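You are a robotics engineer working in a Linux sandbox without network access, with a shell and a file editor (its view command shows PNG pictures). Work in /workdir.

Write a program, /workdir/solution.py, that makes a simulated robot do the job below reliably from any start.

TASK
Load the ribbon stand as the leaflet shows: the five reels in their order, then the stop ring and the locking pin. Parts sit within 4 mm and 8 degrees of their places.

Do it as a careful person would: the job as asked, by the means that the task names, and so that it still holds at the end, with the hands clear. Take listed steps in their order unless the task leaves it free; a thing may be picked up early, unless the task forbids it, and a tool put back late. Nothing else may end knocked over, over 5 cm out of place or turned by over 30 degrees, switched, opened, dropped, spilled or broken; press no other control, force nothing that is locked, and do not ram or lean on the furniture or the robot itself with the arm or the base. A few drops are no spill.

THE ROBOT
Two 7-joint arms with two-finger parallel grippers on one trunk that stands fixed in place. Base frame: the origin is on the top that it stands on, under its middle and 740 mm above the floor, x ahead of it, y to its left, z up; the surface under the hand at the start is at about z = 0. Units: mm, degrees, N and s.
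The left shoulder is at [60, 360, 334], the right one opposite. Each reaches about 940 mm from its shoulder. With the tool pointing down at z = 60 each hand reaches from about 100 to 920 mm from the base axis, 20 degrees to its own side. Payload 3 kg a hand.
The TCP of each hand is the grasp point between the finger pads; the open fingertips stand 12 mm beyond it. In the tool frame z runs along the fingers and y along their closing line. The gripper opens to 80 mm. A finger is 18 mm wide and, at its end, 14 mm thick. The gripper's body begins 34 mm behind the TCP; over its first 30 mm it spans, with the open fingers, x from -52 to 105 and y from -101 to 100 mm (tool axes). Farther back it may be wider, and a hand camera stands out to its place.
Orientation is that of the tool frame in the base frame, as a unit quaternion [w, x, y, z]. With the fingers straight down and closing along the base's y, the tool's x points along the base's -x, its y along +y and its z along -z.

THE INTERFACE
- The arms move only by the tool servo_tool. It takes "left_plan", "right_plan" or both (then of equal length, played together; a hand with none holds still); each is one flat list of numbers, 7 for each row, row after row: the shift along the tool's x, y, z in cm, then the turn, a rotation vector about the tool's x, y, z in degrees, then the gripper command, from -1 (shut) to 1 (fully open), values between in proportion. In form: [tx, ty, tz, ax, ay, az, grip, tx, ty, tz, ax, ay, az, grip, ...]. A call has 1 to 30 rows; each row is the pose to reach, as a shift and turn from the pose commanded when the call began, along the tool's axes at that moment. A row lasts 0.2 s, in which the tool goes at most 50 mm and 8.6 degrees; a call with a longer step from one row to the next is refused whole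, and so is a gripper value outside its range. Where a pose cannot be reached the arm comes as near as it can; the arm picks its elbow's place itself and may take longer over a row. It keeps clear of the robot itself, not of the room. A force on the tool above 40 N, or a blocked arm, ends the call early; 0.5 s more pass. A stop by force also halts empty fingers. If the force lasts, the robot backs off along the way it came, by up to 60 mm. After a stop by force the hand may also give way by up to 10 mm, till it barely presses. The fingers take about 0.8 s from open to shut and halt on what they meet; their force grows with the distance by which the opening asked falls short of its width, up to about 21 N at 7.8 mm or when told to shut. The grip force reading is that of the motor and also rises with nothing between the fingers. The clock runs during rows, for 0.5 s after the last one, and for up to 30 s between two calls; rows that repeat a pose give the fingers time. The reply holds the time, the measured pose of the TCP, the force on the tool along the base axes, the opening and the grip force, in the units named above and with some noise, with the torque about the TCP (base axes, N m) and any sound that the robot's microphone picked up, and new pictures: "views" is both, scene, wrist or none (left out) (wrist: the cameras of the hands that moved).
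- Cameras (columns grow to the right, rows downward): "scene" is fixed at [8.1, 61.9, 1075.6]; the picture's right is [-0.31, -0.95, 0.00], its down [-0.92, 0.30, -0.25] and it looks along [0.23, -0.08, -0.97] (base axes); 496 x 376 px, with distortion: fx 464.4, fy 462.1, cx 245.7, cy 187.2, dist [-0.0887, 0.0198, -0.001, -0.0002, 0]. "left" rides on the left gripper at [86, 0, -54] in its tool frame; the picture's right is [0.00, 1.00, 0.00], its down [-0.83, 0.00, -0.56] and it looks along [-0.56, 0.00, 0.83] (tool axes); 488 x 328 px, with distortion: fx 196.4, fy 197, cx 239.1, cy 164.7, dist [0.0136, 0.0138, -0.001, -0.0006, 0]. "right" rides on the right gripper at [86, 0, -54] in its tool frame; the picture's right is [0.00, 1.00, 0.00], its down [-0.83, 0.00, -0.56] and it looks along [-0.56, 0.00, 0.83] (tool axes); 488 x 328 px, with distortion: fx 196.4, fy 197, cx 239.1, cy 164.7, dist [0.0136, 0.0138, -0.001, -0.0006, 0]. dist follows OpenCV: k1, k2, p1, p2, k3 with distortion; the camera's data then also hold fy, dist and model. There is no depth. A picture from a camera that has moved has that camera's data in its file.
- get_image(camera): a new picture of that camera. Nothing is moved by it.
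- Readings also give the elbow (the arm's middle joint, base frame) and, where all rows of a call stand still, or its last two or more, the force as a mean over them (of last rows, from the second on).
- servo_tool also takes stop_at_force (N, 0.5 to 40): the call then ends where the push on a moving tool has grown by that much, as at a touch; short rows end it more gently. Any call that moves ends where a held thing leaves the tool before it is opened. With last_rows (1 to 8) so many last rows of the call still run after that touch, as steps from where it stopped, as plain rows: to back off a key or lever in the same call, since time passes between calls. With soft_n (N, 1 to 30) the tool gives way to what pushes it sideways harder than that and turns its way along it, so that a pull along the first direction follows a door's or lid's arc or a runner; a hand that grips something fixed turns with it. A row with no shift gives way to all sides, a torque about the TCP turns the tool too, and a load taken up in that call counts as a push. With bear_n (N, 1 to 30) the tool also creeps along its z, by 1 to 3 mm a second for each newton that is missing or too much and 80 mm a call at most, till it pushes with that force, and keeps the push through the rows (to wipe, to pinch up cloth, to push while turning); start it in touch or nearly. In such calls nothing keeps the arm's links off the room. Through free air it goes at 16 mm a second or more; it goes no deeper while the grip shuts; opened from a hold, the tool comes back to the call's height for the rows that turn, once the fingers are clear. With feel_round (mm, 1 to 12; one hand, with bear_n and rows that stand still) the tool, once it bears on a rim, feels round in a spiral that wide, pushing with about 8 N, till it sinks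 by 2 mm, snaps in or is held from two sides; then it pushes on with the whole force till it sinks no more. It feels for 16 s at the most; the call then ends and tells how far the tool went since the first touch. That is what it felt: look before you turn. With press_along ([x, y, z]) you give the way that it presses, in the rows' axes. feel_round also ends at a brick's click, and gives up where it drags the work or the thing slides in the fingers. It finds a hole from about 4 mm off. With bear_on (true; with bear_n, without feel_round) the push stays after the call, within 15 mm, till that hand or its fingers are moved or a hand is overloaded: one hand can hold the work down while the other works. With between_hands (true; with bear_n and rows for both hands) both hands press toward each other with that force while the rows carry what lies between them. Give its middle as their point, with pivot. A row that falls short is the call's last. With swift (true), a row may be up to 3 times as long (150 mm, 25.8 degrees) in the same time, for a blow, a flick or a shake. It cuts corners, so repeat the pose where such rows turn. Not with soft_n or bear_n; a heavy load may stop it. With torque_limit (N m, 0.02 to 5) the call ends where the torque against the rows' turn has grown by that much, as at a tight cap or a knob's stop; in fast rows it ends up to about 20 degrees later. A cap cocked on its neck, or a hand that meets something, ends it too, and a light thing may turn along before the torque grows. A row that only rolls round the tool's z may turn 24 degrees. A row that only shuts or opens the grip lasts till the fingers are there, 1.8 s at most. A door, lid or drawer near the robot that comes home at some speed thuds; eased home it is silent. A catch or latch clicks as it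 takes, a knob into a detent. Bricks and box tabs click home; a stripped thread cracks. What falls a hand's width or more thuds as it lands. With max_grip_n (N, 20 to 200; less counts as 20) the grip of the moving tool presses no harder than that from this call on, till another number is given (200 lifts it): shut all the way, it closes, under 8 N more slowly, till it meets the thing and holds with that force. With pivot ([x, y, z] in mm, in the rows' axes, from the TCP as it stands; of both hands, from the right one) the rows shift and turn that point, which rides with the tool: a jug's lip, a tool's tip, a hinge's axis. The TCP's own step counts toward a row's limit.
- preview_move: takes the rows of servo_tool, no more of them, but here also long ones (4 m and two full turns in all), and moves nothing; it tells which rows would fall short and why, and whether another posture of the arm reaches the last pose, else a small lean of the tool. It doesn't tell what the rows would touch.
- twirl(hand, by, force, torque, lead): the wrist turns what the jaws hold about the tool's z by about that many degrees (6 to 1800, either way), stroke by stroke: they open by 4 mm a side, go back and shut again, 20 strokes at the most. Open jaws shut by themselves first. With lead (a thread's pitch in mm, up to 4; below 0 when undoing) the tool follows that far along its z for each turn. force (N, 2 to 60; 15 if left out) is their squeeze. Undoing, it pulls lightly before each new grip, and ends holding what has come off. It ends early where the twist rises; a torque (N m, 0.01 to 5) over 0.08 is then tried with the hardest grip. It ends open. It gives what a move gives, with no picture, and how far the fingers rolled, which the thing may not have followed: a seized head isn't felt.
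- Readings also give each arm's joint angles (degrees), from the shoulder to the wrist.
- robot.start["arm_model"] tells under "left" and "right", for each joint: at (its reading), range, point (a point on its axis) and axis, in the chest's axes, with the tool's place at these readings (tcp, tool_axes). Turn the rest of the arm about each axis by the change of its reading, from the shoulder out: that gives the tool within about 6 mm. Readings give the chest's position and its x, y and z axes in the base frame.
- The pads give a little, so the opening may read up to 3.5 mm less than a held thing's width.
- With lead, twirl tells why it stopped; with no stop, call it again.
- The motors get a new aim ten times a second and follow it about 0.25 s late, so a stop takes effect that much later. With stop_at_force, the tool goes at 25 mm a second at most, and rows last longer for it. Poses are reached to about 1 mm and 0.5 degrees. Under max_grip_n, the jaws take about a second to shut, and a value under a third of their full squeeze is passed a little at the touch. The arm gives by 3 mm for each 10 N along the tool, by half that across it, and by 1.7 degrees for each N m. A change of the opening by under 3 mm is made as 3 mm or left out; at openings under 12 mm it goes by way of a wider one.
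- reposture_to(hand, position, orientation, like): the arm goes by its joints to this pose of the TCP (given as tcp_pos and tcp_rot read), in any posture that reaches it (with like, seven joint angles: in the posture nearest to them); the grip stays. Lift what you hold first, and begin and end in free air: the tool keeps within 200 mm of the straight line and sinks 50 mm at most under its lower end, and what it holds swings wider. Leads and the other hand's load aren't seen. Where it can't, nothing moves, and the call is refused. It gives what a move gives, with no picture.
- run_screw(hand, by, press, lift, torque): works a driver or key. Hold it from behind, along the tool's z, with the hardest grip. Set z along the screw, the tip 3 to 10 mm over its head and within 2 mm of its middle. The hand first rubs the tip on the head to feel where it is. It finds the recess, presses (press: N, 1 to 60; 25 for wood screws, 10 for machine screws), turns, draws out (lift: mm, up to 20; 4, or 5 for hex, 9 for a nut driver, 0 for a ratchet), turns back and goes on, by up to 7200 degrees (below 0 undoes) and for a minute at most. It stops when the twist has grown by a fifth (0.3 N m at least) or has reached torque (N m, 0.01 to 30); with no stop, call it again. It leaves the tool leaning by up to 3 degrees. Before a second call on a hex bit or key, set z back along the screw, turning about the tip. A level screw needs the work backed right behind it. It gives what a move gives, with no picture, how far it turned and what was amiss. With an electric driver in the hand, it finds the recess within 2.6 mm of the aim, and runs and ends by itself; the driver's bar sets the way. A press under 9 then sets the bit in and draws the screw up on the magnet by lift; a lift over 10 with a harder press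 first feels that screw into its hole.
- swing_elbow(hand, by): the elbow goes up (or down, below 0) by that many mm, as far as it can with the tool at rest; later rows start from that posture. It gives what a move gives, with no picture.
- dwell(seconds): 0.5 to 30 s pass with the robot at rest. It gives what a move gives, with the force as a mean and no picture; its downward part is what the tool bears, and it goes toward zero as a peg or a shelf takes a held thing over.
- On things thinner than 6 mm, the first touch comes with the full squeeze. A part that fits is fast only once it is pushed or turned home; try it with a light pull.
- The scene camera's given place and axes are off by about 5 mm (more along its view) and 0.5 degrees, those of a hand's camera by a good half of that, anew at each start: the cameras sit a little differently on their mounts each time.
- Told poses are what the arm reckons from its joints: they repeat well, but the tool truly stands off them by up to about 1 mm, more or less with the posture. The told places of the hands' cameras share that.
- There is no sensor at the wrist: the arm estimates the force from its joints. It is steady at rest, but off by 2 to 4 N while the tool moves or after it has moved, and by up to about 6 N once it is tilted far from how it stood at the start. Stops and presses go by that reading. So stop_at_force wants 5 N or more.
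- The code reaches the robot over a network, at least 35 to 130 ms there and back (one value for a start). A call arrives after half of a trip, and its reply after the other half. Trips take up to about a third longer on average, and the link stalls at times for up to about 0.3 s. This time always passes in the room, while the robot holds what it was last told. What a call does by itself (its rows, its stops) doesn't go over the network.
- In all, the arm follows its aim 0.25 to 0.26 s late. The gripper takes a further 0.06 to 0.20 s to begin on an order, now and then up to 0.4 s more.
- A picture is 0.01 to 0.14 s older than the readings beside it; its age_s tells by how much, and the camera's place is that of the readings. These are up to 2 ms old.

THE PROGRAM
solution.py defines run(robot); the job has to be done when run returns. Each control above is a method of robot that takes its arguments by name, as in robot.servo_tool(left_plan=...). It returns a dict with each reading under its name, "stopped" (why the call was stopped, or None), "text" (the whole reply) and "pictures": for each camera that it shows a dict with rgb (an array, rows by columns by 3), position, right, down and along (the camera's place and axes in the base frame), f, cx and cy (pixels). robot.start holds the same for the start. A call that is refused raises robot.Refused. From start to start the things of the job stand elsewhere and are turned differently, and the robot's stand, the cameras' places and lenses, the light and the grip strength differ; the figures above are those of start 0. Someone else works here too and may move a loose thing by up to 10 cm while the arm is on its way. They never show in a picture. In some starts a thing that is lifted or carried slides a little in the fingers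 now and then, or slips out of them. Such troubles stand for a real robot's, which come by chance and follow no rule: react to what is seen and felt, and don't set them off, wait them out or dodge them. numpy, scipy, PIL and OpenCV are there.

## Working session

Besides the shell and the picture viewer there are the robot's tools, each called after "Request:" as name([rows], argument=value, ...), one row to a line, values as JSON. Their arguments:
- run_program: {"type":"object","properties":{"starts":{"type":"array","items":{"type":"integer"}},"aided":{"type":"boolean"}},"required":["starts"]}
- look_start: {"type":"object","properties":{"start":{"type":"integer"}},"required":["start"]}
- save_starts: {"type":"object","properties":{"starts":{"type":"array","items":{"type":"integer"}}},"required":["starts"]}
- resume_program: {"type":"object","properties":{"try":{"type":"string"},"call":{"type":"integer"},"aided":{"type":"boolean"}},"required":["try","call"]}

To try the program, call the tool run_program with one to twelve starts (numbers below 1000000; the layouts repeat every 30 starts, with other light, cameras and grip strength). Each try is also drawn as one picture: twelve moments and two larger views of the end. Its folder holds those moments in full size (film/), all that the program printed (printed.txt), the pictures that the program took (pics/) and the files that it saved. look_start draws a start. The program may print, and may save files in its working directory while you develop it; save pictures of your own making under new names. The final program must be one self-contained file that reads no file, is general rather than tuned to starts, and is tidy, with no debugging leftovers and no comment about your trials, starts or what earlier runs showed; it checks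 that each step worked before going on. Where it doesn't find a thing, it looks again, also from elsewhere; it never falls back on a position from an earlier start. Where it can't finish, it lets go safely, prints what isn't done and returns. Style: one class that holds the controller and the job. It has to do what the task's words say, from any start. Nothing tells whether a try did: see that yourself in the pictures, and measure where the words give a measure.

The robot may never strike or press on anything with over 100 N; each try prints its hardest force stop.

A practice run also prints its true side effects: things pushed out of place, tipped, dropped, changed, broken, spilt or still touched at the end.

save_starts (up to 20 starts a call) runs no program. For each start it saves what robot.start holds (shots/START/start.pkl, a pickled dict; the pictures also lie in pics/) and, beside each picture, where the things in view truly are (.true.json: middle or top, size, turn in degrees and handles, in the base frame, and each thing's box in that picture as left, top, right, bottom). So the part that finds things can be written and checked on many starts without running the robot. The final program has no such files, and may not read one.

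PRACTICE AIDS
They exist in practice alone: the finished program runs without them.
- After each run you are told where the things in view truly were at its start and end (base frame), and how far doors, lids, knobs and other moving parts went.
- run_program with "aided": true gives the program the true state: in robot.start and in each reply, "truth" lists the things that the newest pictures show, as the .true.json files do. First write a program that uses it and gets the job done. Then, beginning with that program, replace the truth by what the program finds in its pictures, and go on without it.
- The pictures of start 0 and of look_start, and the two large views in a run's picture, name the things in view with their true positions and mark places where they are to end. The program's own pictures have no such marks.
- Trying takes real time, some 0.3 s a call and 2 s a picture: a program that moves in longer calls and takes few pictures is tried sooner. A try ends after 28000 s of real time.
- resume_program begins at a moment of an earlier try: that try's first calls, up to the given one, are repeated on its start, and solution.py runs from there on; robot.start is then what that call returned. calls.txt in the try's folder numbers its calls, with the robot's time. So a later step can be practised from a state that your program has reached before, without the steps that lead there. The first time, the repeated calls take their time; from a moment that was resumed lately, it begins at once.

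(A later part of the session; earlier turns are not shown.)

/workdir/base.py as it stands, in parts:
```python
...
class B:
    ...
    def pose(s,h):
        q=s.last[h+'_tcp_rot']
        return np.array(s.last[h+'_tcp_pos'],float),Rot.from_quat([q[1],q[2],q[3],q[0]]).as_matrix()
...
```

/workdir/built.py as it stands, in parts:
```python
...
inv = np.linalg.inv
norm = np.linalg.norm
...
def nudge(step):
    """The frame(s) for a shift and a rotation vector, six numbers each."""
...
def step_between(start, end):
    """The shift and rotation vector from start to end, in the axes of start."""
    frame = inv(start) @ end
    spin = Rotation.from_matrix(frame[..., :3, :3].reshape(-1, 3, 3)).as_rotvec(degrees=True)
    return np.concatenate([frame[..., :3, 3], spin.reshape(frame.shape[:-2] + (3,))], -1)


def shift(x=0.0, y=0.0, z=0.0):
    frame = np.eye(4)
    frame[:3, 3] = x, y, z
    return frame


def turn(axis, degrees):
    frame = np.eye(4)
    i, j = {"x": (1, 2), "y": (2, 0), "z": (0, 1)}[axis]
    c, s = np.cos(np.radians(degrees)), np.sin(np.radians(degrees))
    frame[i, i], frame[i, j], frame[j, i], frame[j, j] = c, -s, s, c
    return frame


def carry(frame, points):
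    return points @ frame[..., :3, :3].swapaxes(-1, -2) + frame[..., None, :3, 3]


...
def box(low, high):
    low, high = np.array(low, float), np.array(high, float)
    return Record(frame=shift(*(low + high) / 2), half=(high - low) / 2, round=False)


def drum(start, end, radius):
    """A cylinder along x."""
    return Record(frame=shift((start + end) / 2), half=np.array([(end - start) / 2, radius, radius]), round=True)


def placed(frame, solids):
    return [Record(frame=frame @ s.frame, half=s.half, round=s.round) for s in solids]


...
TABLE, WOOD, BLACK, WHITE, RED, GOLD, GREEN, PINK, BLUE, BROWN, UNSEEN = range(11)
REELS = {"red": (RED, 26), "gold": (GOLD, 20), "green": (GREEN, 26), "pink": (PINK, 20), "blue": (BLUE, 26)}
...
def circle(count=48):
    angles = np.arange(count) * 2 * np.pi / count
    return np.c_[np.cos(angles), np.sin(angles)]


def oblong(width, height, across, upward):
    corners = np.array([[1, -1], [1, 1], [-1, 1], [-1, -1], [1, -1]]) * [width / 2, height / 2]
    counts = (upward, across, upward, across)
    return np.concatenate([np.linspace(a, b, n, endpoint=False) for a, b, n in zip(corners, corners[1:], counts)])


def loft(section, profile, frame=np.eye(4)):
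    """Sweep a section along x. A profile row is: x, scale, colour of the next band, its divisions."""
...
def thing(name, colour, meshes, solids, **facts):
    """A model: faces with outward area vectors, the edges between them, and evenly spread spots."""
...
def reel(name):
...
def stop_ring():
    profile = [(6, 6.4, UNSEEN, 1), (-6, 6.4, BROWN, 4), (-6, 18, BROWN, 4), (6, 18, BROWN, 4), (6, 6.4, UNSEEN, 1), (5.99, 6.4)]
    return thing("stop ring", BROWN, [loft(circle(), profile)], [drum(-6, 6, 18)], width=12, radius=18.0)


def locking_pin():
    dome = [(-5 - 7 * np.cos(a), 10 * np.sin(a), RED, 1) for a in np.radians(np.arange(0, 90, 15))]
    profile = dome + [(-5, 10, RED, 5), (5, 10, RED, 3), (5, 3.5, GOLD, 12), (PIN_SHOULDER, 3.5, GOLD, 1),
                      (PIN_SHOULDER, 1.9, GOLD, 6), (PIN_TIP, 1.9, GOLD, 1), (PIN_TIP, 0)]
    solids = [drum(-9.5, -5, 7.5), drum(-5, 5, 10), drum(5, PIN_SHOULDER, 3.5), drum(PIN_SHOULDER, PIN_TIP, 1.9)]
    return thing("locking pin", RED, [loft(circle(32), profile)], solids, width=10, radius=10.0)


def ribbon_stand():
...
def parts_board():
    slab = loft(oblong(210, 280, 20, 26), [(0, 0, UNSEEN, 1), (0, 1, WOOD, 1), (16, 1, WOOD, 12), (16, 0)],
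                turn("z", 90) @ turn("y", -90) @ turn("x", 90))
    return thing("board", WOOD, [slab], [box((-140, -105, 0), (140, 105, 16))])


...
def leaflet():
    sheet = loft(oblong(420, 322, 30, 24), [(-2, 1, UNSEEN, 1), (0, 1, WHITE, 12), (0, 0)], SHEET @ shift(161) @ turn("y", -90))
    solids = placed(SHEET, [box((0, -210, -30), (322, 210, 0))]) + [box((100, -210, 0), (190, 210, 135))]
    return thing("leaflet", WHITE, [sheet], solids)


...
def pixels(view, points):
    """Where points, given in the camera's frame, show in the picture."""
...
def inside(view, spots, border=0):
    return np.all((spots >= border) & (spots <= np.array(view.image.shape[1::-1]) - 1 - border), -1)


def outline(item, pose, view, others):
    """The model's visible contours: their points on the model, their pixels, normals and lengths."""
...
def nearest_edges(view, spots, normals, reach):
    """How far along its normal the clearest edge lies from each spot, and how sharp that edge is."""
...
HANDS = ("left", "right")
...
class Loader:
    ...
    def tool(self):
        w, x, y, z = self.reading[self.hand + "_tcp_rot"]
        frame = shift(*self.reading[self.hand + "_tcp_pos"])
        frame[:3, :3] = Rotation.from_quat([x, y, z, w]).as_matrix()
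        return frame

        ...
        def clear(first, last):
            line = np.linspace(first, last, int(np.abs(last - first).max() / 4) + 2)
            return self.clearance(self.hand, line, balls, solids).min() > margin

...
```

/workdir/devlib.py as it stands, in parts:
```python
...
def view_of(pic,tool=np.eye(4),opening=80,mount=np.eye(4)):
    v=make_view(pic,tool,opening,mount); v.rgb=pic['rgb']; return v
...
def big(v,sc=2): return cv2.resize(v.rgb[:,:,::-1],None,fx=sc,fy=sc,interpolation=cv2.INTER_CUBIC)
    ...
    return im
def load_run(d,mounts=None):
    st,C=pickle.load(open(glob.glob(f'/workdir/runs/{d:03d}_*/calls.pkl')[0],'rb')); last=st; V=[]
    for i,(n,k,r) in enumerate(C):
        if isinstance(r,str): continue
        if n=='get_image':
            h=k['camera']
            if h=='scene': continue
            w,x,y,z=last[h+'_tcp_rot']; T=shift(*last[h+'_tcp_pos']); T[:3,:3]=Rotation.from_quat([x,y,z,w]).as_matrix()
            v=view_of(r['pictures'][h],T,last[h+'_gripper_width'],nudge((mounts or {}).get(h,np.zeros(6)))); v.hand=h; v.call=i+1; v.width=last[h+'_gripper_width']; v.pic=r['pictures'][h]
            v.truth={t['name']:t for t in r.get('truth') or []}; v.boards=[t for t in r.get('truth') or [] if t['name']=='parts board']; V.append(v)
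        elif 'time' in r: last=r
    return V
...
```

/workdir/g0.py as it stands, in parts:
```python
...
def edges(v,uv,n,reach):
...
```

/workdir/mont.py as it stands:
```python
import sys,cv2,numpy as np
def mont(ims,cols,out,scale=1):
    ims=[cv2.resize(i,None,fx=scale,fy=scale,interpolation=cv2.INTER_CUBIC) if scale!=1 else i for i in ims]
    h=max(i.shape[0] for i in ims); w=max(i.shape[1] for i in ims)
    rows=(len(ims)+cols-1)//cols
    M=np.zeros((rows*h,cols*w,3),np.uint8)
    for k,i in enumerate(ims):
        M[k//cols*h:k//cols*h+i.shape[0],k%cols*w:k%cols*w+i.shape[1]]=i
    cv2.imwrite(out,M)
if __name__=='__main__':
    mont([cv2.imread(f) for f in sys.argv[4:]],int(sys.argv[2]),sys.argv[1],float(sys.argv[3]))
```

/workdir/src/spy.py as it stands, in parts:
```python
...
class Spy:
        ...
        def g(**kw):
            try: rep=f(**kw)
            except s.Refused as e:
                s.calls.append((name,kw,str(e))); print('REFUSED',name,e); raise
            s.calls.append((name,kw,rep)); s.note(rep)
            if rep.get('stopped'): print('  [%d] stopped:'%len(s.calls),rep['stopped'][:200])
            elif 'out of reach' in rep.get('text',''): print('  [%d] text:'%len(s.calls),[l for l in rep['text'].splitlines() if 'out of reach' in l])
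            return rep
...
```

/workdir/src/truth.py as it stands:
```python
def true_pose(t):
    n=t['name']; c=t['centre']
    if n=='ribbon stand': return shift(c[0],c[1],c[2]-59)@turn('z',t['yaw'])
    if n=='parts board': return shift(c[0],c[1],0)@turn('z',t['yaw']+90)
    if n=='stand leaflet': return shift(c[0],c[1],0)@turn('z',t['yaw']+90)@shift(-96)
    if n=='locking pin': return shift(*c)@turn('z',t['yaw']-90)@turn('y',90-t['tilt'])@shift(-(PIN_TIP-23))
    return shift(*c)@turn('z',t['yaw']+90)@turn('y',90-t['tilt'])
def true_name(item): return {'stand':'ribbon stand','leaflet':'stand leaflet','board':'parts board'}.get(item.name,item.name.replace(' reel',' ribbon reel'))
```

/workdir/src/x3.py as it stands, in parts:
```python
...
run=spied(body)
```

Request:
run_program(starts=[54,55,56,57,58,59], aided=true)

```text
start 54: the program ran to its end; ended at 31 s after 23 calls; force stops 0; side effects: none; picture: runs/015_start54/film.png
truly, at the start (base frame, mm): ribbon stand middle [291.0, -87.0, 59.0], turned -165.0 degrees; red ribbon reel middle [438.0, -378.0, 39.0], turned -176.0 degrees; gold ribbon reel middle [334.0, 109.0, 39.0], turned -168.0 degrees; green ribbon reel middle [348.0, -294.0, 39.0], turned -176.0 degrees; pink ribbon reel middle [403.0, 216.0, 39.0], turned -168.0 degrees; blue ribbon reel middle [269.0, -389.0, 39.0], turned -176.0 degrees; stop ring middle [251.0, 91.0, 30.0], turned -168.0 degrees; locking pin middle [316.0, 397.0, 10.0], turned 8.0 degrees; stand leaflet middle [615.0, -72.0, 133.0], turned -90.0 degrees; parts board middle [351.0, -338.0, 8.0], turned -86.0 degrees; parts board middle [328.0, 159.0, 8.0], turned -78.0 degrees
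truly, at the end (base frame, mm): ribbon stand middle [291.0, -87.0, 59.0], turned -165.0 degrees; red ribbon reel middle [438.0, -378.0, 39.0], turned -176.0 degrees; gold ribbon reel middle [334.0, 109.0, 39.0], turned -168.0 degrees; green ribbon reel middle [348.0, -294.0, 39.0], turned -176.0 degrees; pink ribbon reel middle [403.0, 216.0, 39.0], turned -168.0 degrees; blue ribbon reel middle [269.0, -389.0, 39.0], turned -176.0 degrees; stop ring middle [251.0, 91.0, 30.0], turned -168.0 degrees; locking pin middle [316.0, 397.0, 10.0], turned 8.0 degrees; parts board middle [328.0, 159.0, 8.0], turned -78.0 degrees
real 36 cpu 1 calls 23 pics 8

start 55: the program ran to its end; ended at 31 s after 24 calls; force stops 0; side effects: none; picture: runs/015_start55/film.png
truly, at the start (base frame, mm): ribbon stand middle [298.0, -79.0, 59.0], turned -110.0 degrees; red ribbon reel middle [442.0, -363.0, 39.0], turned -180.0 degrees; gold ribbon reel middle [329.0, 126.0, 39.0], turned 171.0 degrees; green ribbon reel middle [356.0, -273.0, 39.0], turned -180.0 degrees; pink ribbon reel middle [432.0, 202.0, 39.0], turned 171.0 degrees; blue ribbon reel middle [272.0, -364.0, 39.0], turned -180.0 degrees; stop ring middle [245.0, 139.0, 30.0], turned 171.0 degrees; locking pin middle [567.0, 309.0, 10.0], turned 133.0 degrees; stand leaflet middle [615.0, -80.0, 133.0], turned -90.0 degrees; parts board middle [342.0, 175.0, 8.0], turned -99.0 degrees
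truly, at the end (base frame, mm): ribbon stand middle [369.0, -66.0, 59.0], turned -117.0 degrees; red ribbon reel middle [442.0, -363.0, 39.0], turned -180.0 degrees; gold ribbon reel middle [329.0, 126.0, 39.0], turned 171.0 degrees; green ribbon reel middle [356.0, -273.0, 39.0], turned -180.0 degrees; pink ribbon reel middle [432.0, 202.0, 39.0], turned 171.0 degrees; blue ribbon reel middle [272.0, -364.0, 39.0], turned -180.0 degrees; stop ring middle [245.0, 139.0, 30.0], turned 171.0 degrees; locking pin middle [567.0, 309.0, 10.0], turned 133.0 degrees; parts board middle [342.0, 175.0, 8.0], turned -99.0 degrees; stand leaflet middle [615.0, -80.0, 133.0], turned -90.0 degrees
real 38 cpu 1 calls 24 pics 8

start 56: the program ran to its end; ended at 27 s after 19 calls; force stops 0; side effects: none; picture: runs/015_start56/film.png
truly, at the start (base frame, mm): ribbon stand middle [285.0, -69.0, 59.0], turned 7.0 degrees; red ribbon reel middle [438.0, -363.0, 39.0], turned 178.0 degrees; gold ribbon reel middle [318.0, 115.0, 39.0], turned 180.0 degrees; green ribbon reel middle [356.0, -270.0, 39.0], turned 178.0 degrees; pink ribbon reel middle [408.0, 204.0, 39.0], turned 180.0 degrees; blue ribbon reel middle [268.0, -357.0, 39.0], turned 178.0 degrees; stop ring middle [233.0, 115.0, 30.0], turned 180.0 degrees; locking pin middle [291.0, 410.0, 10.0], turned 175.0 degrees; stand leaflet middle [615.0, -80.0, 133.0], turned -90.0 degrees; parts board middle [323.0, 165.0, 8.0], turned -90.0 degrees
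truly, at the end (base frame, mm): ribbon stand middle [285.0, -69.0, 59.0], turned 7.0 degrees; red ribbon reel middle [438.0, -363.0, 39.0], turned 178.0 degrees; gold ribbon reel middle [318.0, 115.0, 39.0], turned 180.0 degrees; green ribbon reel middle [356.0, -270.0, 39.0], turned 178.0 degrees; pink ribbon reel middle [408.0, 204.0, 39.0], turned 180.0 degrees; blue ribbon reel middle [268.0, -357.0, 39.0], turned 178.0 degrees; stop ring middle [233.0, 115.0, 30.0], turned 180.0 degrees; locking pin middle [291.0, 410.0, 10.0], turned 175.0 degrees; parts board middle [323.0, 165.0, 8.0], turned -90.0 degrees; parts board middle [354.0, -315.0, 8.0], turned -92.0 degrees; stand leaflet middle [615.0, -80.0, 133.0], turned -90.0 degrees
real 30 cpu 0 calls 19 pics 6

start 57: the program ran to its end; ended at 30 s after 21 calls; force stops 0; side effects: none; picture: runs/015_start57/film.png
truly, at the start (base frame, mm): ribbon stand middle [196.0, -127.0, 59.0], turned 139.0 degrees; red ribbon reel middle [385.0, -407.0, 39.0], turned 179.0 degrees; gold ribbon reel middle [255.0, 64.0, 39.0], turned 175.0 degrees; green ribbon reel middle [302.0, -315.0, 39.0], turned 179.0 degrees; pink ribbon reel middle [352.0, 146.0, 39.0], turned 175.0 degrees; blue ribbon reel middle [215.0, -403.0, 39.0], turned 179.0 degrees; stop ring middle [170.0, 71.0, 30.0], turned 175.0 degrees; locking pin middle [508.0, 271.0, 10.0], turned 130.0 degrees; stand leaflet middle [562.0, -171.0, 133.0], turned -91.0 degrees; parts board middle [264.0, 113.0, 8.0], turned -95.0 degrees
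truly, at the end (base frame, mm): ribbon stand middle [196.0, -127.0, 59.0], turned 139.0 degrees; red ribbon reel middle [385.0, -407.0, 39.0], turned 179.0 degrees; gold ribbon reel middle [255.0, 64.0, 39.0], turned 175.0 degrees; green ribbon reel middle [302.0, -315.0, 39.0], turned 179.0 degrees; pink ribbon reel middle [352.0, 146.0, 39.0], turned 175.0 degrees; blue ribbon reel middle [215.0, -403.0, 39.0], turned 179.0 degrees; stop ring middle [170.0, 71.0, 30.0], turned 175.0 degrees; locking pin middle [508.0, 271.0, 10.0], turned 130.0 degrees; parts board middle [264.0, 113.0, 8.0], turned -95.0 degrees; stand leaflet middle [562.0, -171.0, 133.0], turned -91.0 degrees
real 34 cpu 0 calls 21 pics 8

start 58: the program ran to its end; ended at 30 s after 22 calls; force stops 0; side effects: none; picture: runs/015_start58/film.png
truly, at the start (base frame, mm): ribbon stand middle [328.0, -154.0, 59.0], turned -178.0 degrees; red ribbon reel middle [383.0, -411.0, 39.0], turned 177.0 degrees; gold ribbon reel middle [250.0, 44.0, 39.0], turned 170.0 degrees; green ribbon reel middle [304.0, -317.0, 39.0], turned 177.0 degrees; pink ribbon reel middle [354.0, 118.0, 39.0], turned 170.0 degrees; blue ribbon reel middle [214.0, -402.0, 39.0], turned 177.0 degrees; stop ring middle [166.0, 59.0, 30.0], turned 170.0 degrees; locking pin middle [211.0, 142.0, 28.0], turned -100.0 degrees; stand leaflet middle [565.0, -141.0, 133.0], turned -89.0 degrees; parts board middle [301.0, -361.0, 8.0], turned -93.0 degrees; parts board middle [263.0, 93.0, 8.0], turned -100.0 degrees
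truly, at the end (base frame, mm): ribbon stand middle [328.0, -154.0, 59.0], turned -178.0 degrees; red ribbon reel middle [383.0, -411.0, 39.0], turned 177.0 degrees; gold ribbon reel middle [250.0, 44.0, 39.0], turned 170.0 degrees; green ribbon reel middle [304.0, -317.0, 39.0], turned 177.0 degrees; pink ribbon reel middle [354.0, 118.0, 39.0], turned 170.0 degrees; blue ribbon reel middle [214.0, -402.0, 39.0], turned 177.0 degrees; stop ring middle [166.0, 59.0, 30.0], turned 170.0 degrees; locking pin middle [211.0, 142.0, 28.0], turned -100.0 degrees; parts board middle [263.0, 93.0, 8.0], turned -100.0 degrees; stand leaflet middle [565.0, -141.0, 133.0], turned -89.0 degrees
real 36 cpu 1 calls 22 pics 8

start 59: the program ran to its end; ended at 24 s after 18 calls; force stops 0; side effects: none; picture: runs/015_start59/film.png
truly, at the start (base frame, mm): ribbon stand middle [244.0, -60.0, 59.0], turned 160.0 degrees; red ribbon reel middle [428.0, -357.0, 39.0], turned 174.0 degrees; gold ribbon reel middle [322.0, 99.0, 39.0], turned -179.0 degrees; green ribbon reel middle [352.0, -259.0, 39.0], turned 174.0 degrees; pink ribbon reel middle [411.0, 190.0, 39.0], turned -179.0 degrees; blue ribbon reel middle [259.0, -341.0, 39.0], turned 174.0 degrees; stop ring middle [237.0, 97.0, 30.0], turned -179.0 degrees; locking pin middle [266.0, 188.0, 28.0], turned -89.0 degrees; stand leaflet middle [615.0, -80.0, 133.0], turned -90.0 degrees; parts board middle [348.0, -304.0, 8.0], turned -96.0 degrees
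truly, at the end (base frame, mm): ribbon stand middle [244.0, -60.0, 59.0], turned 160.0 degrees; red ribbon reel middle [428.0, -357.0, 39.0], turned 174.0 degrees; gold ribbon reel middle [322.0, 99.0, 39.0], turned -179.0 degrees; green ribbon reel middle [352.0, -259.0, 39.0], turned 174.0 degrees; pink ribbon reel middle [411.0, 190.0, 39.0], turned -179.0 degrees; blue ribbon reel middle [259.0, -341.0, 39.0], turned 174.0 degrees; stop ring middle [237.0, 97.0, 30.0], turned -179.0 degrees; locking pin middle [266.0, 188.0, 28.0], turned -89.0 degrees; parts board middle [326.0, 149.0, 8.0], turned -89.0 degrees; parts board middle [348.0, -304.0, 8.0], turned -96.0 degrees; stand leaflet middle [615.0, -80.0, 133.0], turned -90.0 degrees
Traceback (most recent call last):
  File "solution.py", line 945, in run
    try: body(spy)
         ~~~~^^^^^
  File "solution.py", line 965, in body
    if L.pin.pose is not None and L.look_at(L.pin.pose[:3,3],['left'],(180,150,210,120,240),175,10):
                                  ~~~~~~~~~^^^^^^^^^^^^^^^^^^^^^^^^^^^^^^^^^^^^^^^^^^^^^^^^^^^^^^^^
  File "solution.py", line 797, in look_at
    self.travel(best[2], best[1])
    ~~~~~~~~~~~^^^^^^^^^^^^^^^^^^
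  File "solution.py", line 566, in travel
    for target in self.route(goal):
                  ~~~~~~~~~~^^^^^^
  File "solution.py", line 559, in route
    raise RuntimeError("there is no clear way for the arm")
RuntimeError: there is no clear way for the arm

real 27 cpu 1 calls 18 pics 6
```

```bash
cd /workdir; export OMP_NUM_THREADS=1 OPENBLAS_NUM_THREADS=1; python3 - <<'E'
import re
s=open('devlib.py').read()
s=s.replace("def load_run(d,mounts=None):\n    st,C=pickle.load(open(glob.glob(f'/workdir/runs/{d:03d}_*/calls.pkl')[0],'rb'))","def run_dir(d,s=None): return sorted(glob.glob('/workdir/runs/%s_start%s'%('*' if d is None else '%03d'%d,'*' if s is None else s)))[0]\ndef calls_of(d,s=None): return pickle.load(open(run_dir(d,s)+'/calls.pkl','rb'))\ndef load_run(d,s=None,mounts=None):\n    st,C=calls_of(d,s)")
open('devlib.py','w').write(s)
E
cat > t2.py <<'E'
from devlib import *
# pad corners by hand, on enlarged pictures, in tool frame
V=load_run(12)
ims=[]
for k,(x0,x1) in ((1,(120,180)),(47,(170,230))):
    v=V[k]; im=big(v,12)[215*12:285*12,x0*12:x1*12].copy()
    im=(255*(im/255.)**0.6).astype(np.uint8)
    for x in range(x0,x1,10): cv2.line(im,((x-x0)*12+6,0),((x-x0)*12+6,12),(0,0,255),1); cv2.putText(im,str(x),((x-x0)*12+8,24),0,.5,(0,0,255),1)
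    for y in range(220,285,10): cv2.line(im,(0,(y-215)*12+6),(12,(y-215)*12+6),(0,0,255),1); cv2.putText(im,str(y),(14,(y-215)*12+10),0,.5,(0,0,255),1)
    ims.append(im); print(v.width,(inv(v.tool)@v.eye).round(3),v.focal,v.centre)
mont(ims,2,'v/a.png')
E
python3 t2.py
```

```text
80.0 [[-1.0000e-03 -8.2700e-01 -5.6300e-01  8.6442e+01]
 [ 1.0000e+00 -1.0000e-03 -1.0000e-03  4.0000e-01]
 [ 0.0000e+00 -5.6300e-01  8.2700e-01 -5.4252e+01]
 [ 0.0000e+00  0.0000e+00  0.0000e+00  1.0000e+00]] [196.4 197. ] [239.1 164.7]
29.8 [[-1.0000e-03 -8.2700e-01 -5.6200e-01  8.6775e+01]
 [ 1.0000e+00 -1.0000e-03  1.0000e-03 -7.5000e-02]
 [-1.0000e-03 -5.6200e-01  8.2700e-01 -5.4241e+01]
 [ 0.0000e+00  0.0000e+00  0.0000e+00  1.0000e+00]] [196.4 197. ] [239.1 164.7]
```

View /workdir/v/a.png

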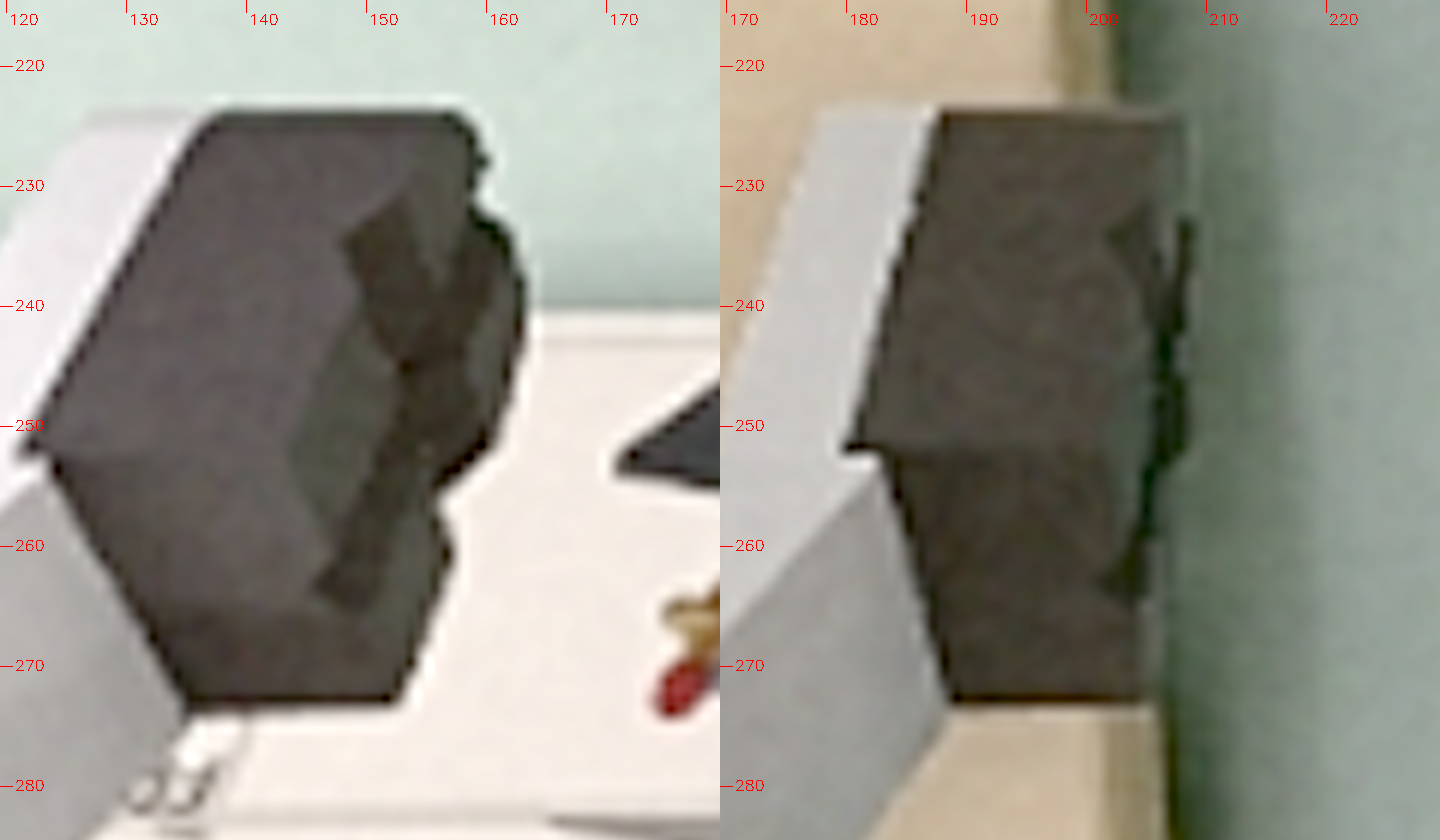

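```bash
cd /workdir; export OMP_NUM_THREADS=1 OPENBLAS_NUM_THREADS=1; cat > t2.py <<'E'
from devlib import *
V=load_run(12)
print({k:v for k,v in V[3].pic.items() if k!='rgb'})
for h in HANDS:
    M=np.array([step_between(inv(V[0].tool)@V[0].eye,inv(v.tool)@v.eye) for v in V if v.hand==h]); print(h,M.mean(0).round(2),M.std(0).round(3))
for s in (30,31,32,33):
    W=load_run(None,s)
    for h in HANDS:
        w=[v for v in W if v.hand==h]; M=np.array([step_between(inv(V[0].tool)@V[0].eye,inv(v.tool)@v.eye) for v in w]); print(s,h,M.mean(0).round(2),w[0].focal,w[0].centre,w[0].dist)
st,C=calls_of(12)
print([c[2]['left_tcp_pos'] for c in C[195:230] if 'left_tcp_pos' in c[2]][8:16],[c[2]['left_tcp_rot'] for c in C[195:230] if 'left_tcp_pos' in c[2]][8:16])
E
python3 t2.py
```

```text
{'position': array([ 279.4, -128.8,  468.3]), 'right': array([ 0.0029,  1.    , -0.0032]), 'down': array([ 0.9939, -0.0024,  0.1103]), 'along': array([ 0.1103, -0.0035, -0.9939]), 'f': 196.4, 'cx': 239.1, 'cy': 164.7, 'fy': 197.0, 'dist': array([ 0.0136,  0.0138, -0.001 , -0.0006,  0.    ]), 'model': 'radial', 'age_s': 0.116}
left [-0.    0.17  0.09  0.07 -0.05  0.07] [0.205 0.235 0.188 0.059 0.045 0.05 ]
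right [-0.05  0.29  0.23  0.03 -0.04  0.1 ] [0.366 0.224 0.238 0.076 0.053 0.048]
30 left [ 0.05  0.12 -0.1   0.02 -0.07  0.05] [196.4 197. ] [239.1 164.7] [ 0.0136  0.0138 -0.001  -0.0006  0.    ]
30 right [ 0.21 -0.23  0.32 -0.03 -0.09  0.03] [196.4 197. ] [239.1 164.7] [ 0.0136  0.0138 -0.001  -0.0006  0.    ]
31 left [-0.01  0.19  0.12  0.08 -0.09  0.08] [196.4 197. ] [239.1 164.7] [ 0.0136  0.0138 -0.001  -0.0006  0.    ]
31 right [ 0.23  0.34  0.23  0.27 -0.03  0.09] [196.4 197. ] [239.1 164.7] [ 0.0136  0.0138 -0.001  -0.0006  0.    ]
32 left [-0.04  0.09 -0.18  0.08 -0.1   0.09] [196.4 197. ] [239.1 164.7] [ 0.0136  0.0138 -0.001  -0.0006  0.    ]
32 right [-0.04 -0.41  0.06  0.07 -0.07  0.12] [196.4 197. ] [239.1 164.7] [ 0.0136  0.0138 -0.001  -0.0006  0.    ]
33 left [ 0.03  0.01  0.14 -0.04 -0.03  0.01] [196.4 197. ] [239.1 164.7] [ 0.0136  0.0138 -0.001  -0.0006  0.    ]
33 right [ 0.37 -0.34  0.06 -0.08  0.02 -0.01] [196.4 197. ] [239.1 164.7] [ 0.0136  0.0138 -0.001  -0.0006  0.    ]
[[251.1, 359.4, 696.7], [251.1, 359.4, 696.7], [251.1, 359.4, 696.7], [251.1, 359.3, 696.7], [251.1, 359.4, 696.7], [251.1, 359.4, 696.7], [251.1, 359.4, 696.7], [251.1, 359.4, 696.7]] [[0.001, 0.003, 1.0, 0.002], [0.001, 0.003, 1.0, 0.002], [0.001, 0.003, 1.0, 0.002], [0.001, 0.003, 1.0, 0.002], [0.001, 0.003, 1.0, 0.002], [0.001, 0.003, 1.0, 0.002], [0.001, 0.003, 1.0, 0.002], [0.001, 0.003, 1.0, 0.002]]
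```

```bash
cd /workdir; export OMP_NUM_THREADS=1 OPENBLAS_NUM_THREADS=1; cat > bundle.py <<'E'
from devlib import *
class Bundle:
    def __init__(s): s.x=[]; s.x0=[]; s.sg=[]; s.names={}; s.blocks=[]
    def var(s,name,val,sg):
        if name not in s.names:
            val=np.atleast_1d(val).astype(float); n=len(s.x); s.names[name]=np.arange(n,n+len(val))
            s.x=np.r_[s.x,val]; s.x0=np.r_[s.x0,val]; s.sg=np.r_[s.sg,np.broadcast_to(sg,val.shape)]
        return s.names[name]
    def __getitem__(s,n): return s.x[s.names[n]]
    def solve(s,reaches,verbose=True):
        for reach in reaches:
            obs=[b.measure(s.x,reach) for b in s.blocks]
            for it in range(2):
                H=np.diag(s.sg**-2.); g=(s.x-s.x0)/s.sg**2; tot=[]
                for b,o in zip(s.blocks,obs):
                    if o is None: continue
                    r=b.res(s.x,o); J=[]
                    for i in b.idx:
                        x=s.x.copy(); x[i]+=1e-3; J.append((b.res(x,o)-r)/1e-3)
                    J=np.array(J); w=o[-1]/(1+(r/(reach/4))**2)/0.5**2
                    H[np.ix_(b.idx,b.idx)]+=(J*w)@J.T; g[b.idx]+=(J*w)@r; b.r=r; b.o=o; tot.append(r[o[-1]>0])
                s.x=s.x-np.linalg.solve(H,g)
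            tot=np.concatenate(tot)
            if verbose: print(reach,len(tot),'med',np.median(abs(tot)).round(3),'share',(abs(tot)<.8).mean().round(2),flush=True)
        s.err=np.sqrt(np.diag(inv(H)))
_cache={}
def cached(builder,d):
    k=(builder,tuple(np.round(d,6)))
    if k not in _cache:
        if len(_cache)>400: _cache.clear()
        _cache[k]=builder(*d)
    return _cache[k]
class Block:
    """pose(x) in the told frame; cam = mount(6)+focal(1); kin = per-view nuisance or None"""
    def __init__(s,B,v,builder,dims,pose0,pose,cam,kin=None,others=[],wire=False):
        s.__dict__.update(locals()); s.idx=np.concatenate([i for i in (dims,pose,cam,kin) if i is not None])
    def state(s,x):
        v=Record(**vars(s.v)); v.eye=s.v.eye@nudge(x[s.cam[:6]]); v.focal=s.v.focal*(1+x[s.cam[6]]/100)
        if s.kin is not None: v.eye=v.eye@nudge(x[s.kin])
        return v,(s.pose0 if s.pose is None else s.pose0@nudge(x[s.pose])),cached(s.builder,x[s.dims])
    def measure(s,x,reach):
        v,P,it=s.state(x)
        if s.wire:
            e=it(s.v.width); ends=pixels(v,carry(inv(v.eye)@P,e)); uv=ends.mean(1); run=ends[:,1]-ends[:,0]; ln=norm(run,axis=1); n=run[:,::-1]*[-1,1]/ln[:,None]; ids=np.arange(len(e))
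        else:
            pts,uv,n,ln=outline(it,P,v,s.others)
            if not len(pts): return None
            from scipy.spatial import cKDTree
            ids=cKDTree(it.edges.mean(1)).query(pts)[1]
        off,sharp=nearest_edges(v,uv,n,reach)
        return ids,uv+n*off[:,None],n,np.minimum(sharp/30,1)*(sharp>6)*np.minimum(ln/3,1)
    def res(s,x,o):
        v,P,it=s.state(x); e=it(s.v.width) if s.wire else it.edges
        return ((pixels(v,carry(inv(v.eye)@P,e[o[0]].mean(1)))-o[1])*o[2]).sum(1)
def pads(xn,xf,zt,zb,b0,b1,c0,c1):
    def at(w):
        segs=[((xn,1.5,zt),(xn,b0-1,zt),4),((xn,b0+(b1-b0)*.08,zt+(zb-zt)*.08),(xn,b0+(b1-b0)*.9,zt+(zb-zt)*.9),8),
              ((xn+(xf-xn)*.12,c0+(c1-c0)*.12,zb),(xn+(xf-xn)*.9,c0+(c1-c0)*.9,zb),6),((xf,1.5,zb),(xf,c1-1,zb),4)]
        E=[]
        for a,b,n in segs:
            p=np.linspace(a,b,n+1)+[0,w/2,0]; E.append(np.stack([p[:-1],p[1:]],1))
        E=np.concatenate(E); return np.concatenate([E,E*[1,-1,1]])
    return at
def standm(bl,bw,bh,p0,p1,pw,pt,rh,rr,tip,ch,tr,hx,hr):
    base = loft(oblong(bw, bh, 14, 1), [(-bl, 0, BLACK, 3), (-bl, 1, BLACK, 24), (bl, 1, BLACK, 3), (bl, 0)], shift(z=bh/2))
    post = loft(oblong(pw, pt-bh, 8, 16), [(p0, 0, WOOD, 4), (p0, 1, WOOD, 4), (p1, 1, WOOD, 4), (p1, 0)], shift(z=(pt+bh)/2))
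    rod = loft(circle(), [(p1 + 3, rr, WOOD, 50), (tip - ch, rr, WOOD, 3),(tip, tr, WOOD, 1), (tip, 0)], shift(z=rh))
    hole = loft(circle(24), [(0, hr+.4, WOOD, 1), (0, hr, UNSEEN, 1), (0, 0)],shift(hx, 0, rh + rr - 0.2) @ turn("y", -90))
    solids = [box((-bl, -bw/2, 0), (bl, bw/2, bh)), box((p0, -pw/2, 0), (p1, pw/2, pt))]+placed(shift(z=rh), [drum(p1, tip - 3, rr)])
    return thing("stand", BLACK, [base, post, rod, hole], solids)
def reelm(width):
    def f(dw,R,ft,rr,l1,l0,bore):
        colour=RED; a=width/2+dw; b=a-ft
        profile = [(a, bore, UNSEEN, 1), (-a, bore, WHITE, 2), (-a, l0, colour, 3), (-a, l1, WHITE, 1), (-a, R, WHITE, 1),
               (-b, R, WHITE, 1), (-b, rr, colour, 6), (b, rr, WHITE, 1), (b, R, WHITE, 1), (a, R, WHITE, 1),
               (a, l1, colour, 3), (a, l0, WHITE, 2), (a, bore, UNSEEN, 1), (a - 0.01, bore)]
        return thing('r', colour, [loft(circle(), profile)], [drum(-a, a, rr+.2), drum(-a, -b, R), drum(b, a, R)])
    return f
REELM={20:reelm(20),26:reelm(26)}
def ringm(a,R,bore):
    profile = [(a, bore, UNSEEN, 1), (-a, bore, BROWN, 4), (-a, R, BROWN, 4), (a, R, BROWN, 4), (a, bore, UNSEEN, 1), (a-.01, bore)]
    return thing("stop ring", BROWN, [loft(circle(), profile)], [drum(-a, a, R)])
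def pinm(R,h,top,tr,low,lr,sr,sh,nr,tip,tl,er):
    profile=[(-top,0,RED,2),(-top,tr,RED,3),(-h,R,RED,5),(h,R,RED,3),(low,lr,RED,1),(low,sr,GOLD,12),(sh,sr,GOLD,1),(sh,nr,GOLD,6),(tip-tl,nr,GOLD,2),(tip,er,GOLD,1),(tip,0)]
    return thing("locking pin", RED, [loft(circle(32), profile)], [drum(-top,low,tr),drum(-h,h,R),drum(h,sh,sr),drum(sh,tip-tl,nr)])
NOM=None
def fix_tool(V,st):
    for v in V:
        w,x,y,z=st[v.hand+'_tcp_rot']; T=shift(*st[v.hand+'_tcp_pos']); T[:3,:3]=Rotation.from_quat([x,y,z,w]).as_matrix()
        v.tool=v.eye@inv(view_of(st['pictures'][v.hand]).eye)@T
E
cat > t3.py <<'E'
from bundle import *
import gc
B=Bundle()
dp=B.var('pads',[9,-9,12,-6,10.5,11.5,10.5,9.5],[.05,.3,.3,2,2,2,2,2])
ds=B.var('stand',[98,104,12,-95,-76,43,118,96,6.1,79.3,4.3,3.5,64.3,2.35],[.3,.5,1,2,2,2,.4,2,.5,2,1,1,2,.5])
dr=B.var('reel',[0,28,1.3,26,24,12,6.4],[.15,.15,.5,.5,.5,.5,.5]); dg=B.var('ring',[6,18,6.4],[.3,.3,.5])
sets=[(None,s) for s in range(30,60) if s not in (35,44,48,55)][:int(sys.argv[1])]+[(12,1)]
for d,s in sets:
    V=load_run(d,s); fix_tool(V,calls_of(d,s)[0])
    for k,v in enumerate(V):
        v.rgb=v.pic=None
        cam=B.var((s,v.hand),np.zeros(7),[2.7]*3+[.27]*3+[.4])
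        if d==12 and k>12 and not (10<=k<=42 and (k-10)%6<5 or k in (43,44)): continue
        if v.width>70 and (d==12 or k<4 or True): B.blocks.append(Block(B,v,pads,dp,v.tool,None,cam,wire=True))
        if k<4: continue
        kin=B.var((s,k),np.zeros(6),[.4]*3+[.06]*3)
        sol={n:placed(true_pose(t),(ribbon_stand() if 'stand' in n and 'leaf' not in n else reel(n.split()[0]) if 'reel' in n else stop_ring() if 'ring' in n else locking_pin() if 'pin' in n else leaflet() if 'leaf' in n else parts_board()).solids) for n,t in v.truth.items()}
        sol['parts board']=[x for t in v.boards for x in placed(true_pose(t),parts_board().solids)]
        for n,t in v.truth.items():
            P=true_pose(t); q=carry(inv(v.eye),P[None,:3,3])[0]
            if norm(q)>300 or not inside(v,pixels(v,q),10): continue
            oth=[x for m,y in sol.items() if m!=n for x in y]
            if n=='ribbon stand':
                if d==12 and k>14: continue
                B.blocks.append(Block(B,v,standm,ds,P,B.var((s,n),np.zeros(6),[.3,.3,.05,.01,.01,.3]),cam,kin,oth))
            elif 'reel' in n or 'ring' in n:
                held=d==12 and v.width<56 and norm(P[:3,3]-v.tool[:3,3])<10 and P[2,3]>60
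                if P[2,3]>45 and not held: continue
                if held:
                    P=v.tool@shift(*(inv(v.tool)@P)[:3,3]*[1,0,1]); pose=B.var((s,n,'held',k),np.zeros(6),[1,.15,1,.001,2,1]); kk=None
                else: pose=B.var((s,n),np.zeros(6),[.4,.4,.3,.001,1,.4]); kk=kin
                B.blocks.append(Block(B,v,REELM[REELS[n.split()[0]][1]] if 'reel' in n else ringm,dr if 'reel' in n else dg,P,pose,cam,kk,oth))
print(len(B.x),len(B.blocks))
allb=B.blocks; B.blocks=[b for b in allb if b.wire]; B.solve((8,5,3,2)); B.blocks=allb; B.solve((3,2,1.5,1.2,1.2))
np.set_printoptions(suppress=True,linewidth=170,precision=2)
for n in ('pads','stand','reel','ring'): print(n,B[n],'\n    ',B.err[B.names[n]])
M=np.array([B[n] for n in B.names if len(n)==2 and n[1] in HANDS]); print(M.mean(0),M.std(0)); print(M[:12]); print(B[(1,'left')],B[(1,'right')])
K=np.array([B[n] for n in B.names if len(n)==2 and isinstance(n[1],int)]); print('kin',K.mean(0),K.std(0))
for n in B.names:
    if len(n)==4 and n[2]=='held': print(n,B[n])
print(np.mean([B[n] for n in B.names if len(n)==2 and 'reel' in str(n[1])],0),np.mean([B[n] for n in B.names if len(n)==2 and 'ring' in str(n[1])],0))
pickle.dump({n:B[n] for n in B.names},open('bundle.pkl','wb'))
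E
time python3 t3.py 20
```

```text
1334 309
8 6851 med 0.85 share 0.49
5 7131 med 0.128 share 0.88
3 7176 med 0.114 share 0.93
2 7152 med 0.106 share 0.94
3 33438 med 0.469 share 0.63
2 33721 med 0.253 share 0.77
1.5 33423 med 0.215 share 0.82
1.2 33643 med 0.199 share 0.85
1.2 33000 med 0.186 share 0.87
pads [ 8.93 -7.95  9.79 -5.54  9.55  9.69  8.34  8.29] 
     [0.05 0.22 0.11 0.15 0.06 0.06 0.12 0.12]
stand [ 97.6  102.49  12.09 -94.43 -76.7   41.88 116.18  95.33   6.12  79.2    4.38   3.61  64.29   2.22] 
     [0.09 0.12 0.21 0.09 0.08 0.06 0.13 0.13 0.01 0.1  0.25 0.1  0.08 0.04]
reel [-0.39 28.    0.91 26.8  23.89 12.    6.3 ] 
     [0.02 0.03 0.03 0.03 0.02 0.02 0.02]
ring [ 5.55 17.86  6.43] 
     [0.04 0.04 0.05]
[-0.18  0.27  0.97  0.04  0.01 -0.03 -0.1 ] [1.33 1.68 2.79 0.2  0.21 0.28 0.32]
[[-0.21  0.73  0.78 -0.05  0.06  0.02 -0.03]
 [-0.28  0.69  2.1   0.44  0.6   0.11 -0.79]
 [-3.03  0.7   2.09 -0.08 -0.09 -0.02  0.03]
 [-2.92 -1.97  2.64 -0.24  0.16 -0.07  0.28]
 [ 0.45 -2.34  1.36  0.12  0.03  0.07 -0.  ]
 [-0.46 -0.05 -5.01  0.18  0.03  0.19  0.09]
 [-1.39  0.32  4.08  0.04 -0.03  0.01  0.07]
 [ 0.63  0.53 -2.45  0.08 -0.06 -0.2   0.16]
 [-0.95 -1.16 -0.48 -0.   -0.    0.27 -0.05]
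 [ 0.78  1.98  0.95  0.39 -0.23  0.31 -0.49]
 [-0.66  0.33  1.72  0.03 -0.1  -0.08  0.03]
 [-1.16 -1.08  4.19  0.06  0.21  0.19 -0.04]]
[ 0.74 -1.62 -0.25 -0.11  0.01 -0.11 -0.48] [ 1.45 -1.21  0.    0.03  0.44  0.21 -0.12]
kin [ 0.14  0.04 -0.02 -0.    0.01 -0.  ] [0.37 0.4  0.32 0.03 0.03 0.02]
(1, 'red ribbon reel', 'held', 13) [-0.04 -0.   -0.99 -0.   -1.98  0.5 ]
(1, 'red ribbon reel', 'held', 14) [ 0.52 -0.02 -1.01 -0.   -1.95  0.27]
(1, 'gold ribbon reel', 'held', 19) [-0.61 -0.09 -0.72  0.   -1.86  0.04]
(1, 'gold ribbon reel', 'held', 20) [-0.04 -0.04 -0.86 -0.   -1.84  0.27]
(1, 'green ribbon reel', 'held', 25) [ 1.28 -0.02  0.16 -0.   -0.28 -0.62]
(1, 'green ribbon reel', 'held', 26) [ 0.96 -0.02  0.09 -0.   -0.15 -0.61]
(1, 'pink ribbon reel', 'held', 31) [ 0.89  0.01 -1.17  0.   -1.77 -0.32]
(1, 'pink ribbon reel', 'held', 32) [-0.54 -0.06 -0.72 -0.   -1.35  0.19]
(1, 'blue ribbon reel', 'held', 37) [ 1.52 -0.03 -0.49 -0.   -4.14 -0.24]
(1, 'blue ribbon reel', 'held', 38) [ 1.39 -0.03 -0.05 -0.   -0.05 -0.35]
(1, 'stop ring', 'held', 43) [ 0.41 -0.09  0.46 -0.    1.76 -0.16]
(1, 'stop ring', 'held', 44) [-0.01 -0.1  -0.29 -0.    2.13 -0.23]
[ 0.07 -0.06 -0.1   0.    0.04  0.01] [-0.1  -0.1  -0.06 -0.   -0.14  0.07]
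real	0m20.816s
user	0m19.897s
sys	0m0.736s
```

```bash
cd /workdir; export OMP_NUM_THREADS=1 OPENBLAS_NUM_THREADS=1; cat >> t3.py <<'E'
def resplot(b,sc=6,half=62):
    v,P,it=b.state(B.x); im=cv2.resize(np.clip(b.v.image,0,255).astype(np.uint8)[:,:,::-1],None,fx=sc,fy=sc,interpolation=cv2.INTER_CUBIC)
    ids,seen,n,w=b.o; uv=seen+n*b.r[:,None]
    for p,q,ww in zip(uv,seen,w):
        a=tuple(np.round(((p+.5)*sc-.5)*16).astype(int)); c=tuple(np.round(((p+(q-p)*6+.5)*sc-.5)*16).astype(int))
        cv2.circle(im,a,24,(255,0,255) if ww>0 else (0,0,0),-1,cv2.LINE_AA,4)
        if ww>0: cv2.line(im,a,c,(255,255,0),1,cv2.LINE_AA,4)
    c=np.clip(uv.mean(0),half,np.array(v.image.shape[1::-1])-half).astype(int)
    return im[(c[1]-half)*sc:(c[1]+half)*sc,(c[0]-half)*sc:(c[0]+half)*sc]
hb=[b for b in B.blocks if not b.wire and b.kin is None]
mont([resplot(hb[k],5,72) for k in (1,3,8,11)],2,'v/a.png')
for b in hb: print([ (n,t['tilt']) for n,t in b.v.truth.items() if norm(t['centre']-b.v.tool[:3,3])<10],b.v.tool[2,:3].round(3))
E
python3 t3.py 20 | tail -12
```

```text
[('red ribbon reel', 90)] [ 0.21 -0.   -0.98]
[('red ribbon reel', 90)] [ 0.2  -0.   -0.98]
[('gold ribbon reel', 90)] [ 0.22 -0.01 -0.98]
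[('gold ribbon reel', 90)] [ 0.22  0.   -0.98]
[('green ribbon reel', 90)] [ 0.01  0.   -1.  ]
[('green ribbon reel', 90)] [ 0.01 -0.01 -1.  ]
[('pink ribbon reel', 90)] [ 0.21 -0.01 -0.98]
[('pink ribbon reel', 90)] [ 0.21 -0.01 -0.98]
[('blue ribbon reel', 90)] [ 0.01 -0.01 -1.  ]
[('blue ribbon reel', 90)] [ 0.01 -0.01 -1.  ]
[('stop ring', 87)] [ 0.   -0.27 -0.96]
[('stop ring', 89)] [-0.04 -0.25 -0.97]
```

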